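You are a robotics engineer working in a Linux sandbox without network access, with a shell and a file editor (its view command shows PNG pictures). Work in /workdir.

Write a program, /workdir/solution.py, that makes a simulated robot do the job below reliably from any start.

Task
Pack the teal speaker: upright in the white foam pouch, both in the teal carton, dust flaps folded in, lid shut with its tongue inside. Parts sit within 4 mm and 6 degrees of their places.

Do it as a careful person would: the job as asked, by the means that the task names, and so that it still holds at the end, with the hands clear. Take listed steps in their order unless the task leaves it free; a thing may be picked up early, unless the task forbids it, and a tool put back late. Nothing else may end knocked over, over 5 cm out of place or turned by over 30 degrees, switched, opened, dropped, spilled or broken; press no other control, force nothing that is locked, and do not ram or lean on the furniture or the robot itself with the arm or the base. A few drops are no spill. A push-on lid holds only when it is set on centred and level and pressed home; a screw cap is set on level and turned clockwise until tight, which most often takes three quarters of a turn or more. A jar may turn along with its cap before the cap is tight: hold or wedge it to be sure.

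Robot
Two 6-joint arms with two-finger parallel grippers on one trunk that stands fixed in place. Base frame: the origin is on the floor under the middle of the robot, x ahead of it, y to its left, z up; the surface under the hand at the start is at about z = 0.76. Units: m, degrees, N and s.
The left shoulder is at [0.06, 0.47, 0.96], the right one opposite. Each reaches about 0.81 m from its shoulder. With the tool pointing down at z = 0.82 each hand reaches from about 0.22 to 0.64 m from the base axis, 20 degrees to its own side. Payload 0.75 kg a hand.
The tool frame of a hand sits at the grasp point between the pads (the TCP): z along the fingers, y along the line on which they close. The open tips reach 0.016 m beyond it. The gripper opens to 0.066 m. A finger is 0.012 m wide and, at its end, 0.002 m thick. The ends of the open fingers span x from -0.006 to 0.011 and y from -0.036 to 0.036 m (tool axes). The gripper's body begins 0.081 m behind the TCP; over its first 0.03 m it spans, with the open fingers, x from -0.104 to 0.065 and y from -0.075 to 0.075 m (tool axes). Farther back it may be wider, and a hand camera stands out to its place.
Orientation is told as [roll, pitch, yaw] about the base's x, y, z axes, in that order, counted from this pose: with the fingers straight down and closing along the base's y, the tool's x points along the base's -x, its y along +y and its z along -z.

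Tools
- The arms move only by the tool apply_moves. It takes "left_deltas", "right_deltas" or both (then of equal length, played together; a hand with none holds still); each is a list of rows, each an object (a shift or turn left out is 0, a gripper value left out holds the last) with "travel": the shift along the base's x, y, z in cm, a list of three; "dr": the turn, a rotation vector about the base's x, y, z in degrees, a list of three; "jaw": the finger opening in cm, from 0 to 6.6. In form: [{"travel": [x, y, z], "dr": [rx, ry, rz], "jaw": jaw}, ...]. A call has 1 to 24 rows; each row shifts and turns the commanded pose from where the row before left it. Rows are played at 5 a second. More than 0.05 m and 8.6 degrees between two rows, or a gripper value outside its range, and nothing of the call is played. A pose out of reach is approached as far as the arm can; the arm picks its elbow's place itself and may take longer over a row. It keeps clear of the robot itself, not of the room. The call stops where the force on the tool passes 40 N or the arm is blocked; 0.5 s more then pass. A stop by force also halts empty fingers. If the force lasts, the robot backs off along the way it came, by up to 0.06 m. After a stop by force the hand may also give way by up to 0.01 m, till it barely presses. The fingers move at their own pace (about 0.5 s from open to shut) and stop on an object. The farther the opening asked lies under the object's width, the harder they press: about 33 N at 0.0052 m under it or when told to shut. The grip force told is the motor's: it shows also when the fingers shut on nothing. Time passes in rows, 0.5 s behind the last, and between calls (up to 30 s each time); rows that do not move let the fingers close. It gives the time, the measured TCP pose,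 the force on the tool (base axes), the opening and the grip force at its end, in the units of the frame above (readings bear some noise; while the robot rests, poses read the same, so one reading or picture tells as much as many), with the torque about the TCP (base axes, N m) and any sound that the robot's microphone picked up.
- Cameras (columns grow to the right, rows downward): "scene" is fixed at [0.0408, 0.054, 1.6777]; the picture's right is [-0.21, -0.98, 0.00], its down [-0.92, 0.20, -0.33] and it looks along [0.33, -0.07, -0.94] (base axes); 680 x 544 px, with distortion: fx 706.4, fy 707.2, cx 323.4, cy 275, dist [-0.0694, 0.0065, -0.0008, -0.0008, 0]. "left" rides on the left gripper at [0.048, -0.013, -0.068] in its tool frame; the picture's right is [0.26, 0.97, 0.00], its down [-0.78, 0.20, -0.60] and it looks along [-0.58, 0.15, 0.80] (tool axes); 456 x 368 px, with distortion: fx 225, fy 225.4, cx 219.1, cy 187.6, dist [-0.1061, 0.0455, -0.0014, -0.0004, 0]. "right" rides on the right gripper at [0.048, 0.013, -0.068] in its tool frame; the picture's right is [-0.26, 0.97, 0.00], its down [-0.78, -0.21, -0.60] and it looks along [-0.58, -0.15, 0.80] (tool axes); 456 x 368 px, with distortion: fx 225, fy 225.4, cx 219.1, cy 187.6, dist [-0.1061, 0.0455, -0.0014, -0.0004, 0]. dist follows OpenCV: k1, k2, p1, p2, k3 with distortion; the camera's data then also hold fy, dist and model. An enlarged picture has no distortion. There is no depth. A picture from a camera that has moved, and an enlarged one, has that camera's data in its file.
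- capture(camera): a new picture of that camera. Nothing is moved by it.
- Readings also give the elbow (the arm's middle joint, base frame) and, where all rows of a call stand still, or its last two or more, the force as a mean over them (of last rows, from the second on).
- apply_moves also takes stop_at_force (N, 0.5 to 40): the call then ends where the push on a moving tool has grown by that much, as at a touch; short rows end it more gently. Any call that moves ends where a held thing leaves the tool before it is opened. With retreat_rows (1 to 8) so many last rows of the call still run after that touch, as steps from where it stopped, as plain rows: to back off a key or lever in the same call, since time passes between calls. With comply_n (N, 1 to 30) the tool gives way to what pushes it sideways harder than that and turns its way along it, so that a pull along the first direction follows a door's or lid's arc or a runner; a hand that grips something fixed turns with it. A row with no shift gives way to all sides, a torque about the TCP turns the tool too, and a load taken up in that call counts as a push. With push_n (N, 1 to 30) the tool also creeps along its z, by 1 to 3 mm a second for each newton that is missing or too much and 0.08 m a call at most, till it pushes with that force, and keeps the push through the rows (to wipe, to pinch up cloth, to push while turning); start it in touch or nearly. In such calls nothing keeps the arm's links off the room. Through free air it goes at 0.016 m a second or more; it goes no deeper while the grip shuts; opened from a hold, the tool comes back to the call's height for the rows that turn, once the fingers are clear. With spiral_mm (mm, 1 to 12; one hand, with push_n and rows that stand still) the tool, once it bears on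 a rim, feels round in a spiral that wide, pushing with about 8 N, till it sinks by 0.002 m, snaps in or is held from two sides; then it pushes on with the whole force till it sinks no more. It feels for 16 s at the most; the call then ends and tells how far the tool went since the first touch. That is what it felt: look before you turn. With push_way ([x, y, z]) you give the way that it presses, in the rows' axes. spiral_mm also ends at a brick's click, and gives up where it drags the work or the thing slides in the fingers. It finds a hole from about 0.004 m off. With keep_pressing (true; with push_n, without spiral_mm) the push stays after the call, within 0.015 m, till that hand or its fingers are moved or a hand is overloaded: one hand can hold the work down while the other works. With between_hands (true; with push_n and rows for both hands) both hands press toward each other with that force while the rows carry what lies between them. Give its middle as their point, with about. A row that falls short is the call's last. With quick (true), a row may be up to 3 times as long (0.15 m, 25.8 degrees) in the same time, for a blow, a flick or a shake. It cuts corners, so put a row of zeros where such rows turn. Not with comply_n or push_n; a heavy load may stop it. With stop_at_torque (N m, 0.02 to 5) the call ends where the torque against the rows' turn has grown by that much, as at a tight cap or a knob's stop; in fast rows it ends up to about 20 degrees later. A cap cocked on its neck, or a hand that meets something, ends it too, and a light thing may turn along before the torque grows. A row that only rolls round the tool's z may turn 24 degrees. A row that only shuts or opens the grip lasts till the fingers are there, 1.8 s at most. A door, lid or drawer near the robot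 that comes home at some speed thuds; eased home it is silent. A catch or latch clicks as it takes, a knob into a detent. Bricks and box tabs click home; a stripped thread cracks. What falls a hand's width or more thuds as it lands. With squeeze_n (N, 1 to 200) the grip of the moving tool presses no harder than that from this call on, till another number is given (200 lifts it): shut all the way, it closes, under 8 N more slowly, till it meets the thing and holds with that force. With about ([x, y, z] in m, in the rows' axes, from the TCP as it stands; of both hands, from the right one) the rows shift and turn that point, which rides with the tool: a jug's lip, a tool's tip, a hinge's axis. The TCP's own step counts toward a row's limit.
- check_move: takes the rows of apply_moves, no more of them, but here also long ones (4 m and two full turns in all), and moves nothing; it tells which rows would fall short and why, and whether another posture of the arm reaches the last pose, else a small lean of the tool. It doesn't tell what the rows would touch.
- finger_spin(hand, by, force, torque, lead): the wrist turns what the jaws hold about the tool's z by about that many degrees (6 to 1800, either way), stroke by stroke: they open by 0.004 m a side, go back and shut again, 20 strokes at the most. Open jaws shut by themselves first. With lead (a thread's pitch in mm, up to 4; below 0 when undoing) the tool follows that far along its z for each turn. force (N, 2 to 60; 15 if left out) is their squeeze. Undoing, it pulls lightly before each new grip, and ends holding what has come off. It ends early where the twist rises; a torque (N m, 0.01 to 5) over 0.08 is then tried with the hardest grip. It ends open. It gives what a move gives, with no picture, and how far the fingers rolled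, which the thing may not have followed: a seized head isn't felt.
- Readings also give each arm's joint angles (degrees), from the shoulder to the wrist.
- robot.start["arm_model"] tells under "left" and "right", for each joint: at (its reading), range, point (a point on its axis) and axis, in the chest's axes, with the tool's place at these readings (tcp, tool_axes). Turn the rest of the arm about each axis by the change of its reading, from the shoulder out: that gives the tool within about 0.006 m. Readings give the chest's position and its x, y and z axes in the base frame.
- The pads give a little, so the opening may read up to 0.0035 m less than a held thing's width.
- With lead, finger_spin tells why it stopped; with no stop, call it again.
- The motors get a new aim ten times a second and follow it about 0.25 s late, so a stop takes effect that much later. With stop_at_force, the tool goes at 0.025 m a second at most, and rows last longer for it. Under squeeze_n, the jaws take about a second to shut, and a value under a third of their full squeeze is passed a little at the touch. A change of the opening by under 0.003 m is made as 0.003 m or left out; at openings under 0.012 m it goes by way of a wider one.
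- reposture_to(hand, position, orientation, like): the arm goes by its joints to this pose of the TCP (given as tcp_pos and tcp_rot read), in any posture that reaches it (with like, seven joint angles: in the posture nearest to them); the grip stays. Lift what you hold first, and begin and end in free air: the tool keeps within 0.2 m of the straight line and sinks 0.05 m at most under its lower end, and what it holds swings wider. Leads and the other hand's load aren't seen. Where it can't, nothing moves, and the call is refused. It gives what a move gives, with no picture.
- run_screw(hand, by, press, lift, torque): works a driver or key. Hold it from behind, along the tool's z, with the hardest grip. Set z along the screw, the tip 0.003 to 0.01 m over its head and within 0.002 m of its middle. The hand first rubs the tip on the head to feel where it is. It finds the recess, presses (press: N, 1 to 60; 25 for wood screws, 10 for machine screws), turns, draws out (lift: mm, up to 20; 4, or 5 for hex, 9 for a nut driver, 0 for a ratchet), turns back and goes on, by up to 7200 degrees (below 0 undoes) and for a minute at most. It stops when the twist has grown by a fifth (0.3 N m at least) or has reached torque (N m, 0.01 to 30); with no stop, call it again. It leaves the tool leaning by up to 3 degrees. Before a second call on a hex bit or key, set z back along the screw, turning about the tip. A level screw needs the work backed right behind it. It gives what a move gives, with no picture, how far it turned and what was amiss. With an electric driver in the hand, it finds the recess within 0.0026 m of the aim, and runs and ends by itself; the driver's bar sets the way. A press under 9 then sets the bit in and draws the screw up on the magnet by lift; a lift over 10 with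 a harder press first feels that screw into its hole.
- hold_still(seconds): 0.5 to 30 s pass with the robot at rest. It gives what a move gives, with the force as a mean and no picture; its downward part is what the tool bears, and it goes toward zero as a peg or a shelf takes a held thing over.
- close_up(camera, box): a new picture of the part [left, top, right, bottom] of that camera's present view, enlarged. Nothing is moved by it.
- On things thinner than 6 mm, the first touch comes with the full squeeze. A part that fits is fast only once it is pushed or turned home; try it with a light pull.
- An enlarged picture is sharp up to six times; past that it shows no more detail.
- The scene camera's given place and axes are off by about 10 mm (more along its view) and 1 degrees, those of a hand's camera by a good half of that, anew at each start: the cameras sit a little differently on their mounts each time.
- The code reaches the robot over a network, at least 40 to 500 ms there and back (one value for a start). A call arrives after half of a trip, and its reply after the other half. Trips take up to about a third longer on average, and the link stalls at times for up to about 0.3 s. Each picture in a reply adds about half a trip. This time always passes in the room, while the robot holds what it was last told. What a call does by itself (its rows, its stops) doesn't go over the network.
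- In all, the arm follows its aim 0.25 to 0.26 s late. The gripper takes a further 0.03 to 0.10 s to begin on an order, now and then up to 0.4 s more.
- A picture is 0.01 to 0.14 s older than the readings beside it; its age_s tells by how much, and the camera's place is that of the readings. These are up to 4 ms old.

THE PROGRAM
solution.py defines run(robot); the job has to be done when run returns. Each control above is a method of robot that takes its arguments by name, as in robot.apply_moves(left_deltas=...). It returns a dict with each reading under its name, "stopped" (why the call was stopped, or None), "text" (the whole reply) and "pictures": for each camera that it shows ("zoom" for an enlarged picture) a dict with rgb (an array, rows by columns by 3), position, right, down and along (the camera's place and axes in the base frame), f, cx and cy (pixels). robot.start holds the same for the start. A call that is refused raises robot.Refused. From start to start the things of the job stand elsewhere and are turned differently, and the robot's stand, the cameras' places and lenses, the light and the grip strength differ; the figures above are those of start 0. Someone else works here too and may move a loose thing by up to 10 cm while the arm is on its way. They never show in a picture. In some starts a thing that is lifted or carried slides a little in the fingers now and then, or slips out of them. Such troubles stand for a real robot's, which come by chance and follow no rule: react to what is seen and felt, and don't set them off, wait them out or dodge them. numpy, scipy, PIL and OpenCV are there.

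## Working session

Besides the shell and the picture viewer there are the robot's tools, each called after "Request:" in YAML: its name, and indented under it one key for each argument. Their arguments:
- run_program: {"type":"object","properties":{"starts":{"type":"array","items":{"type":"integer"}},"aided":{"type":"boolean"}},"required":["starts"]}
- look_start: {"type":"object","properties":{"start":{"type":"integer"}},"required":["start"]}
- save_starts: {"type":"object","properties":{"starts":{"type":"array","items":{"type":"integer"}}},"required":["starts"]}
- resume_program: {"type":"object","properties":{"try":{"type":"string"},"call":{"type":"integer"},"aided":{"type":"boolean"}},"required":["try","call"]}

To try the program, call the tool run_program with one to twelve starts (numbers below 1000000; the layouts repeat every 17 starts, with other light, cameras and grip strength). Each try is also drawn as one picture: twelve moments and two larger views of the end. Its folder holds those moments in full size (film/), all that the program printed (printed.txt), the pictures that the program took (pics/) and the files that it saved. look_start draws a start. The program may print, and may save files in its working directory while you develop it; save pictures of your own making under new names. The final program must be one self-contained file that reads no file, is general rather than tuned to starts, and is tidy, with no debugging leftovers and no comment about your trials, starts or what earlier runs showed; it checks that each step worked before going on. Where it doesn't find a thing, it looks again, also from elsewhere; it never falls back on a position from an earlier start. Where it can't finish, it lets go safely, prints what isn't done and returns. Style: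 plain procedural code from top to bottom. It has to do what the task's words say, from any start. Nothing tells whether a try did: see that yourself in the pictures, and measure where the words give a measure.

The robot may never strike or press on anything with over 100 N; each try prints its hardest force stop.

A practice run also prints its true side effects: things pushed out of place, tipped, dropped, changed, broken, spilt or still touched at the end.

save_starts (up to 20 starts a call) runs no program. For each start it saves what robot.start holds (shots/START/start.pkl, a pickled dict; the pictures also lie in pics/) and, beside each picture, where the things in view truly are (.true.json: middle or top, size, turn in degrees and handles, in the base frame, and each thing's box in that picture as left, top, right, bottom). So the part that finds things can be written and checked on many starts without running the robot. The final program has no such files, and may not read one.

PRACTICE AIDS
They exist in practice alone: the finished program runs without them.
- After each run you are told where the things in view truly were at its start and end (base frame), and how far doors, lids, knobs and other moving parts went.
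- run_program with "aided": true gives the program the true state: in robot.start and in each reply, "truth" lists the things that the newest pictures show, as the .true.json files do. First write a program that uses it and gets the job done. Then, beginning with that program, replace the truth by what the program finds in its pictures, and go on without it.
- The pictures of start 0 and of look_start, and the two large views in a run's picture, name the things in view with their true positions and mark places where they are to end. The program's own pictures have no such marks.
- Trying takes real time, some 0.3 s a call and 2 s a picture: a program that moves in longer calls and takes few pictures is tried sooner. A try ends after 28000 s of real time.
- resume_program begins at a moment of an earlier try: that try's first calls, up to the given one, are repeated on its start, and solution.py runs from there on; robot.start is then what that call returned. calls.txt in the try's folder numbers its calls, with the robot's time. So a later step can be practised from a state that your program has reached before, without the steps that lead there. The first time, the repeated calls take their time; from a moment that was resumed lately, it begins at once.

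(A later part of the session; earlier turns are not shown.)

```bash
cd /workdir; for s in 0 1 2 4 5 6 7 15; do echo "== $s $(head -1 runs/033_start$s/dbg.txt)"; grep "SEAT\|FAIL\|area" runs/033_start$s/dbg.txt | grep -v "FAIL \(drive\|carry\)" | sed 's/  */ /g; s/\[ /[/g' | cut -c1-170; grep -o "IN .*" runs/033_start$s/dbg.txt | sed 's/  */ /g; s/\[ /[/g' | sed -n '1p;4p;6p;$p'; done
```

```text
== 0 [0] EASE 8
[19] area [230. -195. 490. 238.] error [-3.66 -25.94]
[46] SEAT speaker True q [0.9 0.71] seen [3.2 1.5 -0.5] true [-2. -0.1 4. 1. ] 
[130] SEAT pouch True q [0.57 0.74] seen [3.5 5.1 1.6] true [-0.9 1.1 4. 0. ] [0. 0. 4. 0.]
[234] FAIL shut_lid the lid does not stay shut fit 96 0.71
IN [-0.9 1.1 4. 0. ] [0. 0. 4. 0.] t=248.2 real=765
IN [-2.9 2.2 4. 0. ] [-1. 0.1 4. 0. ] t=311.8 real=982
IN [-2.9 2.2 4. 0. ] [-1. 0.1 4. 0. ] t=352.4 real=1099
IN [-2.9 2.2 4. 0. ] [-1. 0.1 4. 0. ] t=603.9 real=2104
== 1 [0] EASE 8
[19] area [327. -244. 521. 220.] error [17.16 40.13]
[51] SEAT speaker True q [0.99 0.54] seen [3.1 -1.2 -0. ] true [4. -1.5 4. 0. ] 
[128] SEAT pouch True q [0.6 0.74] seen [0.4 4.9 0.4] true [4. -0.3 4. 0. ] [-0.9 1.1 4. -1. ]
[232] FAIL shut_lid the lid does not stay shut fit 95 0.9
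[311] FAIL shut_lid the lid does not stay shut fit 129 0.8
IN [4. -0.3 4. 0. ] [-0.9 1.1 4. -1. ] t=213.6 real=679
IN [4. -0.3 4. 0. ] [-0.9 1.1 4. -1. ] t=271.6 real=899
IN [4. -0.3 4. 0. ] [-0.9 1.1 4. -1. ] t=303.9 real=1017
IN [4. -0.3 4. 0. ] [-2. 0.2 4. -1. ] t=612.2 real=2247
== 2 [0] EASE 8
[19] area [216. -230. 498. 123.] error [3.8 8.42]
[82] SEAT speaker True q [0.54 0.94] seen [2.4 7.5 -0.2] true [-1.2 1.9 4. 0. ] 
[151] SEAT pouch True q [0.61 0.73] seen [3.7 1.8 0.2] true [-1.1 -0.9 4. 0. ] [-0.2 -2. 4. 1. ]
[255] FAIL shut_lid the lid does not stay shut fit 102 0.82
[347] FAIL shut_lid the lid does not stay shut fit 202 0.77
IN [-1.1 -0.9 4. 0. ] [-0.2 -2. 4. 1. ] t=238.9 real=771
IN [-3.1 -0.7 4. 1. ] [-1.2 -1.9 4. 0. ] t=294.0 real=974
IN [-3.1 -0.7 4. 1. ] [-1.2 -1.9 4. 0. ] t=327.6 real=1082
IN [-3.1 -0.7 4. 0. ] [-1.1 -1.9 4. 1. ] t=594.8 real=2155
== 4 [0] EASE 8
[19] area [333. -227. 519. 240.] error [-4.79 18.23]
[45] SEAT speaker True q [0.78 0.61] seen [-3.6 0.7 -0.4] true [-2.2 0.1 4. 0. ] 
[127] SEAT pouch True q [0.9 0.56] seen [-0.5 1. 1.9] true [-3. 0.3 4. 1. ] [1. -0.1 4. 0. ]
[225] FAIL shut_lid the lid does not stay shut fit 98 0.67
[304] FAIL shut_lid the lid does not stay shut fit 156 0.74
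IN [-3. 0.3 4. 1. ] [1. -0.1 4. 0. ] t=225.1 real=681
IN [-3.9 1.4 4. 0. ] [1.1 0.9 4. 0. ] t=285.4 real=902
IN [-3.9 1.4 4. 0. ] [1.1 0.9 4. 0. ] t=319.2 real=1020
IN [-4. 0.4 4. 0. ] [1.2 1.9 4. 0. ] t=611.5 real=2111
== 5 [0] EASE 0
[19] area [272. -221. 511. 224.] error [2.05 2.71]
[50] SEAT speaker True q [0.67 0.73] seen [2.4 3.8 -2.6] true [1.9 2.1 4. 0. ] 
[132] SEAT pouch True q [0.55 0.77] seen [2. 6.3 2.4] true [3. -0.3 4. 0. ] [0.1 1. 4. 0. ]
[235] FAIL shut_lid the lid does not stay shut fit 99 0.73
[295] FAIL shut_lid the lid does not stay shut fit 125 0.83
IN [3. -0.3 4. 0. ] [0.1 1. 4. 0. ] t=252.3 real=790
IN [4.1 0.5 4. 0. ] [-0.9 1.1 4. 0. ] t=315.2 real=1005
IN [4.1 0.5 4. 0. ] [-0.9 1.1 4. 0. ] t=352.9 real=1114
IN [4.1 0.5 4. -1. ] [-1.9 1.2 4. 1. ] t=584.0 real=2020
== 6 [0] EASE 0
[19] area [272. -256. 556. 207.] error [2.39 0.47]
[43] SEAT speaker True q [0.73 0.69] seen [1.8 2.3 -2.1] true [-0.1 1.4 4. 0. ] 
[67] FAIL look the pouch is not where it was seen before fit 51 0.42
[123] SEAT pouch True q [0.68 0.92] seen [7.4 4.1 1. ] true [-0.9 1.1 4. 0. ] [1. -0.1 4. -1. ]
[218] FAIL shut_lid the lid does not stay shut fit 115 0.63
[288] FAIL shut_lid the lid does not stay shut fit 144 0.63
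IN [-0.9 1.1 4. 0. ] [1. -0.1 4. -1. ] t=228.3 real=681
IN [0. 0. 4. 0.] [-0.2 -2. 4. -1. ] t=289.2 real=901
IN [0. 0. 4. 0.] [-0.2 -2. 4. -1. ] t=327.1 real=1031
IN [0.1 1. 4. 0. ] [-0.1 -1. 4. -1. ] t=608.0 real=2037
== 7 [0] EASE 0
[19] area [233. -160. 489. 171.] error [-14.79 11.25]
[36] FAIL lower the right arm was stopped: stopped in row 5 (right hand): the force on the tool passed its limit at 44 N (the readings are from after the stop); the comma
[36] FAIL pick the right arm was stopped: stopped in row 5 (right hand): the force on the tool passed its limit at 44 N (the readings are from after the stop); the comman
[117] SEAT speaker True q [0.83 0.55] seen [3.1 0.1 0.7] true [1. 0.1 4. 0. ] 
[201] SEAT pouch True q [0.6 0.76] seen [5.1 1.3 2.5] true [0.1 1. 4. 0. ] [0.7 -3.1 4. 0. ]
IN [0.1 1. 4. 0. ] [0.7 -3.1 4. 0. ] t=348.3 real=1064
IN [2.8 -2.3 4. 0. ] [-1.2 -1.9 4. 0. ] t=407.2 real=1225
IN [2.8 -2.3 4. 0. ] [-1.2 -1.9 4. -1. ] t=442.2 real=1325
IN [2.9 -1.3 4. 0. ] [-2.1 -0.8 4. 0. ] t=523.0 real=1669
== 15 [0] EASE 8
[19] area [270. -139. 538. 197.] error [-14.01 5.15]
[65] SEAT speaker True q [0.63 0.81] seen [-2.1 5.5 0.3] true [-3. 0.9 4. 0. ] 
[124] SEAT pouch True q [0.6 0.75] seen [1.1 2. 1.1] true [-4.1 -0.5 4. 0. ] [-0.2 -2. 4. 1. ]
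[220] FAIL shut_lid the lid does not stay shut fit 94 0.78
[298] FAIL shut_lid the lid does not stay shut fit 152 0.83
IN [-4.1 -0.5 4. 0. ] [-0.2 -2. 4. 1. ] t=208.6 real=641
IN [-4.3 -2.5 4. 0. ] [-4.2 -1.5 4. 0. ] t=266.4 real=857
IN [-4.3 -2.5 4. 0. ] [-4.2 -1.5 4. 0. ] t=298.8 real=972
IN [-4.3 -2.5 4. 0. ] [-4.2 -1.5 4. 0. ] t=618.9 real=2235
```

```bash
cd /workdir; wc -l src/*.py; ls runs | tail -30
```

```text
   87 src/a_base.py
  116 src/b_shapes.py
  218 src/c_vision.py
  211 src/d_arm.py
  261 src/e_look.py
  170 src/f_plan.py
  167 src/g_carry.py
  208 src/h_fold.py
  125 src/z_run.py
 1563 total
015_start5
016_start5
017_start5
018_start5
019_start5
020_start5
021_start5
022_start5
023_start5
024_start5
025_start5
026_start5
027_start5
028_start5
029_start5
030_start5
032_start0
032_start1
032_start2
032_start4
032_start5
032_start6
033_start0
033_start1
033_start15
033_start2
033_start4
033_start5
033_start6
033_start7
```

```bash
cd /workdir; cat src/h_fold.py src/z_run.py
```

```text
# ---------------------------------------------------------------- shutting the carton
# The carton stands with its front towards the left arm. The right arm works from behind it.
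# Places in this part are in the carton's frame.

LAP = 0.012                      # how far a fingertip reaches past the free edge that it pushes
STROKE_GAP = 0.036
TUCK_LEAN = 28 * DEG             # the back of a finger then stands nearly upright
TUCK_LID = 21 * DEG              # the lid's angle while the tongue is bent in
BEFORE_LID = np.array([0, 0.065, 0.147])
SHUT = 3 * DEG


def tips_at(place, point, yaw=0, lean=0):
    """The hand's pose with its fingertips at a point, turned by yaw and leaned to the carton's front."""
    return place @ frame(rx(-lean) @ rz(yaw) @ DOWN, point) @ frame(p=-TIP)


def on_lid(radius, angle, over=0):
    return np.array([0, *LID_HINGE]) + rx(angle) @ [0, radius, over]


def follow(arm, poses, **options):
    """Pass through some poses, one to a row, while touching the carton."""
    poses = [within_reach(arm, H, TIP, 15 * DEG) for H in poses]
    drive(arm, [joints_for(arm, H) for H in poses], touching=True, **options)


def approach(arm, things, H, away, jaw):
    """Go to the pose H by way of a pose that far away from it."""
    H = within_reach(arm, H, TIP, 15 * DEG)
    travel(arm, things, lifted(arm, shift(*away) @ H, 0), OVER_ALL + np.array([0, 0.03, 0.06]), jaw=jaw)
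    move(arm, [H], step=0.02)
    settle(arm, H, TIP, within=0.0025, below=0.003)


def expect(carton, **angles):
    """Note the angles, in degrees, that the folds should have now."""
    folds = carton['form'].copy()
    for part, angle in angles.items():
        folds[{'flaps': list(FLAPS), 'lid': LID, 'tongue': TONGUE}[part]] = angle * DEG
    reshape(carton, folds)
    carton['touches'] += 1


def fold_flap(arm, things, part):
    """Get behind a dust flap with the inside of one finger, lift it over and press it down."""
    carton, end = things['carton'], (1, -1)[part]
    start = max(carton['form'][part] + 3 * DEG, np.pi / 2)
    way = [(FLAP_LENGTH * np.cos(a), FLAP_LENGTH * np.sin(a) - LAP - 0.01 * (a - np.pi / 2))
           for a in np.arange(start, np.pi / 2, -7.5 * DEG)]
    way += [(FLAP_LENGTH - LAP) * np.array([np.cos(a), np.sin(a)]) for a in np.r_[90:10:-7.5, 9, 5, 2, 0] * DEG]
    way = [(way[0][0] - 0.008, way[0][1]), *way]
    poses = [tips_at(carton['pose'], [end * (FLAP_HINGE[0] - inward - STROKE_GAP / 2), -0.004, FLAP_HINGE[1] + up],
                     -np.pi / 2) for inward, up in way]
    approach(arm, things, poses[0], (0, 0, 0.04), STROKE_GAP)
    follow(arm, poses[1:], rest=3)


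def raise_lid(arm, things):
    """Pinch the tongue and swing the lid up by it.

    This also opens the tongue's crease, so that the tongue will press on the front wall and hold the lid.
    """
    carton = things['carton']
    poses = []
    for angle in np.arange(carton['form'][LID], 84 * DEG, -4 * DEG):
        lean = max(28 * DEG, 125 * DEG - angle)
        poses.append(tips_at(carton['pose'], on_lid(LID_LENGTH, angle), lean=lean) @ shift(z=-0.0035))
    approach(arm, things, poses[0], -0.035 * poses[0][:3, 2], 0.026)
    set_jaw(arm, 0, squeeze_n=6)
    follow(arm, poses[1:], rest=10)
    set_jaw(arm, 0.05)
    expect(carton, lid=105, tongue=52)
    move(arm, [drawn_back(arm, 0.05)])


def pusher_pose(place, angle):
    return tips_at(place, on_lid(0.048, angle, 0.005), np.pi / 2, -60 * DEG)


def push_lid(arm, angle):
    """Take the shut fingers along the lid's arc to that angle."""
    angles = np.linspace(arm['at'], angle, int(abs(arm['at'] - angle) / (4 * DEG)) + 2)[1:]
    follow(arm, [pusher_pose(arm['carton'], a) for a in angles])
    arm['at'] = angle


def get_behind_lid(arm, things):
    """Bring the pushing hand to the outside of the lid; it keeps its own measure of the carton."""
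    carton = things['carton']
    pose, form = carton['pose'], carton['form']
    view_from_above(arm, things, 'carton', yaw_of(pose) + np.pi / 2, doubt=0.03)
    arm.update(carton=carton['pose'], at=max(form[LID] + 14 * DEG, 45 * DEG))
    approach(arm, things, pusher_pose(arm['carton'], arm['at']), (0, -0.06, 0.025), 0.0)
    carton['pose'] = pose
    reshape(carton, form)


def lower_lid(front, rear, things):
    """Hold both dust flaps down while the lid comes over them; sprung up, they would jam it."""
    def holding(y, rise):
        return tips_at(things['carton']['pose'], [0, y, 0.1205 + rise], -np.pi / 2, 60 * DEG)

    approach(front, things, holding(0.015, 0.032), (0, 0.085, 0.03), WIDE)
    move(front, [holding(0.015, 0)], step=0.012, touching=True)
    push_lid(rear, 46 * DEG)
    expect(things['carton'], flaps=5, lid=46)
    move(front, [holding(0.05, 0.008), holding(0.08, 0.012), holding(0.11, 0.05)], step=0.015)


def tucking(things, point):
    return tips_at(things['carton']['pose'], point, lean=TUCK_LEAN)


def watch_lid(front, things, doubt=0.006):
    """Look from the tucking hand; returns the lid's angle and the fingertips' place."""
    _, T = look(front, things, 'carton', doubt, [0.01, 0.01, 0.003, 0.01, 0.01, 0.05], least=0.5)
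    things['carton']['pose'] = hand(front) @ front['mount'] @ T
    return things['carton']['form'][LID], apply(inv(front['mount'] @ T), TIP)


def tuck_tongue(front, rear, things):
    """Bend the tongue in with the back of a finger, and lower the lid till the tongue is behind the wall.

    The finger follows the arc of the tongue's edge, which would not slide on it. Returns the lid's angle.
    """
    carton = things['carton']
    arc = [on_lid(LID_LENGTH, TUCK_LID) + rx(TUCK_LID - bend) @ [0, TONGUE_LENGTH, 0] - [0, 0, 0.0045]
           for bend in np.linspace(np.clip(carton['form'][TONGUE], 20 * DEG, 55 * DEG) - 5 * DEG, 103 * DEG, 10)]
    move(front, [tucking(things, arc[0] + [0, 0.008, 0.001])], step=0.012)
    settle(front, tucking(things, arc[0] + [0, 0.008, 0.001]), TIP, within=0.0015, below=0.003)
    watch_lid(front, things)
    follow(front, [tucking(things, point) for point in [arc[0] + [0, 0.004, 0], *arc]], rest=1)
    expect(carton, tongue=100)
    for _ in range(4):
        lid, tips = watch_lid(front, things)
        miss = (arc[-1] - tips) * [0, 1, 1]
        if -0.0015 < miss[1] < 0.003 and abs(miss[2]) < 0.003:
            break
        nudge(front, carton['pose'][:3, :3] @ np.clip(miss, -0.003, 0.003))
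    for most in (20 * DEG, 5 * DEG):
        push_lid(rear, rear['at'] - min(lid - 5 * DEG, most))
        expect(carton, lid=7)
        lid = watch_lid(front, things)[0]
        if lid < 10 * DEG:
            break
    if lid > 11.5 * DEG:
        push_lid(rear, rear['at'] + lid)
    move(front, [tucking(things, arc[-1] + [0, 0.012, 0.002]), tucking(things, BEFORE_LID)], step=0.008)
    return lid


def shut_lid(front, rear, things):
    """Tuck the tongue in and press the lid home, till it stays shut."""
    carton, clear = things['carton'], 26 * DEG
    push_lid(rear, clear)
    expect(carton, lid=min(26, carton['form'][LID] / DEG))
    travel(front, things, tucking(things, BEFORE_LID), (0.16, OVER_ALL), jaw=0.0, squeeze_n=10)
    lid = watch_lid(front, things, doubt=0.012)[0]
    if lid > 45 * DEG:
        raise Trouble('the lid does not come down')
    for attempt in range(4):
        if lid > 12 * DEG:
            for _ in range(3):
                if lid > TUCK_LID + 1.5 * DEG or lid < TUCK_LID - 3.5 * DEG:
                    push_lid(rear, rear['at'] - np.clip(lid - TUCK_LID, -5 * DEG, 12 * DEG))
                    lid = watch_lid(front, things)[0]
            clear = rear['at'] + 6 * DEG
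            lid = tuck_tongue(front, rear, things)
            if lid < 11.5 * DEG:
                push_lid(rear, rear['at'] - lid - 4 * DEG)
        else:
            push_lid(rear, clear - (31 + 2 * attempt) * DEG)
        push_lid(rear, clear)
        expect(carton, lid=0, tongue=88)
        front['robot'].hold_still(seconds=3)
        lid = watch_lid(front, things)[0]
        if lid < SHUT:
            return
    raise Trouble('the lid does not stay shut')


def shut_carton(arms, things):
    """Make the folds that are still to be made, and look at the carton after each."""
    (front, rear), carton = arms, things['carton']
    view_from_above(front, things, 'carton', yaw_of(carton['pose']), doubt=0.03)
    for _ in range(3):
        flaps = [part for part in FLAPS if carton['form'][part] > 70 * DEG]
        if not flaps or carton['form'][LID] < 75 * DEG:
            break
        for part in flaps:
            fold_flap(front, things, part)
        expect(carton, flaps=42)
        view_from_above(front, things, 'carton', yaw_of(carton['pose']) + np.pi / 2)
    else:
        raise Trouble('the dust flaps do not stay folded')
    if carton['form'][LID] > 120 * DEG:
        raise_lid(front, things)
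        view_from_above(front, things, 'carton', yaw_of(carton['pose']))
        if carton['form'][LID] > 120 * DEG:
            raise Trouble('the lid was not raised')
    park(front)
    get_behind_lid(rear, things)
    if carton['form'][LID] > 58 * DEG:
        lower_lid(front, rear, things)
    shut_lid(front, rear, things)


# ---------------------------------------------------------------- the job

def distance(arm, thing):
    return norm((thing['pose'][:3, 3] - arm['shoulder'])[:2])


def nearest(arms, thing):
    return min((arm for arm in arms if not arm['held']), key=lambda arm: distance(arm, thing))


def make_ready(arms, arm, things):
    """Clear the way for an arm, and calibrate it if this is its first turn."""
    for other in arms:
        if other is not arm:
            park(other)
    if not arm['ready']:
        names = [name for name in things if name != 'speaker' and things[name]['pose'] is not None]
        get_ready(arm, things, min(names, key=lambda name: distance(arm, things[name]) - 0.15 * (name == 'pouch')))


def withdraw(arms):
    """Open the fingers that hold nothing, and park both hands; the carton is stood down where it is."""
    for arm in arms:
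        drive(arm, [], touching=True)
        if arm['held'] and arm['held']['name'] == 'carton':
            move(arm, [shift(z=TABLE - apply(hand(arm), lowest_point(arm))[2]) @ hand(arm)], step=0.01, touching=True)
            let_go(arm)
        if arm['held'] and arm['gap'] < 0.03:
            forget_load(arm)
        if not arm['held'] and arm['gap'] < 0.01:
            set_jaw(arm, 0.014)
        park(arm)
        if not arm['held'] and arm['gap'] < 0.06:
            set_jaw(arm, WIDE, squeeze_n=200)


def empty_hands(arms, things, area):
    """Set down what a hand still holds, at a free place or else where it came from."""
    for arm in arms:
        if arm['held']:
            place = way_aside([arm], things, area, arm['held']['name'])[3]
            set_down(arm, things, arm['origin'] if place is None else place)


def survey(arms, things, bench, pic):
    """Lay out the work area; the first look of a hand shows the scene camera's error."""
    area, sighted = work_area(pic, things), things['pouch']['pose']
    make_ready(arms, nearest(arms, things['pouch']), things)
    error = (things['pouch']['pose'] - sighted)[:2, 3]
    for name in ('speaker', 'carton'):
        things[name]['pose'] = shift(*error) @ things[name]['pose']
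    bench.update(area=area + error, error=error)
    things['carton']['berth'] = frame(rz(5 * DEG), [max(0.35, bench['area'][0, 0] + 0.062), 0.135, TABLE])


def take_stock(robot, arms, things, bench):
    """Find every thing anew, also one that has dropped into its container, and free the hands."""
    withdraw(arms)
    pic = robot.capture(camera='scene')['pictures']['scene']
    view, first = shift(*bench['error']) @ camera_of(pic), dict(transfers(things)[:1])
    for name, thing in list(things.items())[::-1]:
        if any(arm['held'] is thing for arm in arms):
            continue
        pose = find_on_bench(pic, view, thing)
        thing['touches'] += 1
        if name in first and bench['area'] is not None:
            container = things[first[name]]
            if pose is None or norm((pose - container['pose'])[:2, 3]) < 0.04:
                arm = nearest(arms, container)
                make_ready(arms, arm, things)
                if is_seated(arm, things, name, first[name]):
                    continue
        thing['pose'] = find_by_hand(arms, thing) if pose is None else pose
    if bench['area'] is None:
        survey(arms, things, bench, pic)
    empty_hands(arms, things, bench['area'])


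def carry(arms, things, name, arm, hold, goal):
    """Bring a thing into a container, which the hand first measures with its view free, or to a place."""
    make_ready(arms, arm, things)
    if isinstance(goal, str):
        place = best_way([(0, arm, hold)], obstacles({}), [things[goal]['pose'] @ flip for flip in FLIPS],
                         (HEIGHT[goal], HEIGHT[goal] / 3))[3]
        view_from_above(arm, things, goal, None if place is None else yaw_of(place @ inv(hold) @ frame(DOWN)), 0.03)
        pick(arm, things, name, hold)
        put_into(arm, things, goal)
    else:
        pick(arm, things, name, hold)
        set_down(arm, things, goal)


def pack(arms, things, area):
    """Put the speaker into the pouch and the pouch into the carton, and have that at its berth."""
    carton = things['carton']
    for _ in range(9):
        if not transfers(things) and (at_berth(carton) or carton['form'][LID] < 120 * DEG):
            return
        carry(arms, things, *next_move(arms, things, area))
    raise Trouble('the things were moved about to no end')


def run(robot):
    arms, things = [new_arm(robot, side) for side in ('left', 'right')], new_things()
    bench, done = dict(area=None, error=np.zeros(2)), False
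    for _ in range(8):
        try:
            take_stock(robot, arms, things, bench)
            pack(arms, things, bench['area'])
            for arm in arms[::-1]:
                make_ready(arms, arm, things)
            shut_carton(arms, things)
            done = True
            break
        except (Trouble, robot.Refused) as trouble:
            print('Going on from a new look:', trouble)
    try:
        withdraw(arms)
        empty_hands(arms, things, bench['area'])
        withdraw(arms)
    except (Trouble, robot.Refused) as trouble:
        print('The hands are not clear:', trouble)
    if not done:
        undone = ['the %s is not in the %s' % pair for pair in transfers(things)]
        print('Not done: ' + ', '.join(undone + ['the carton is not shut']))
```

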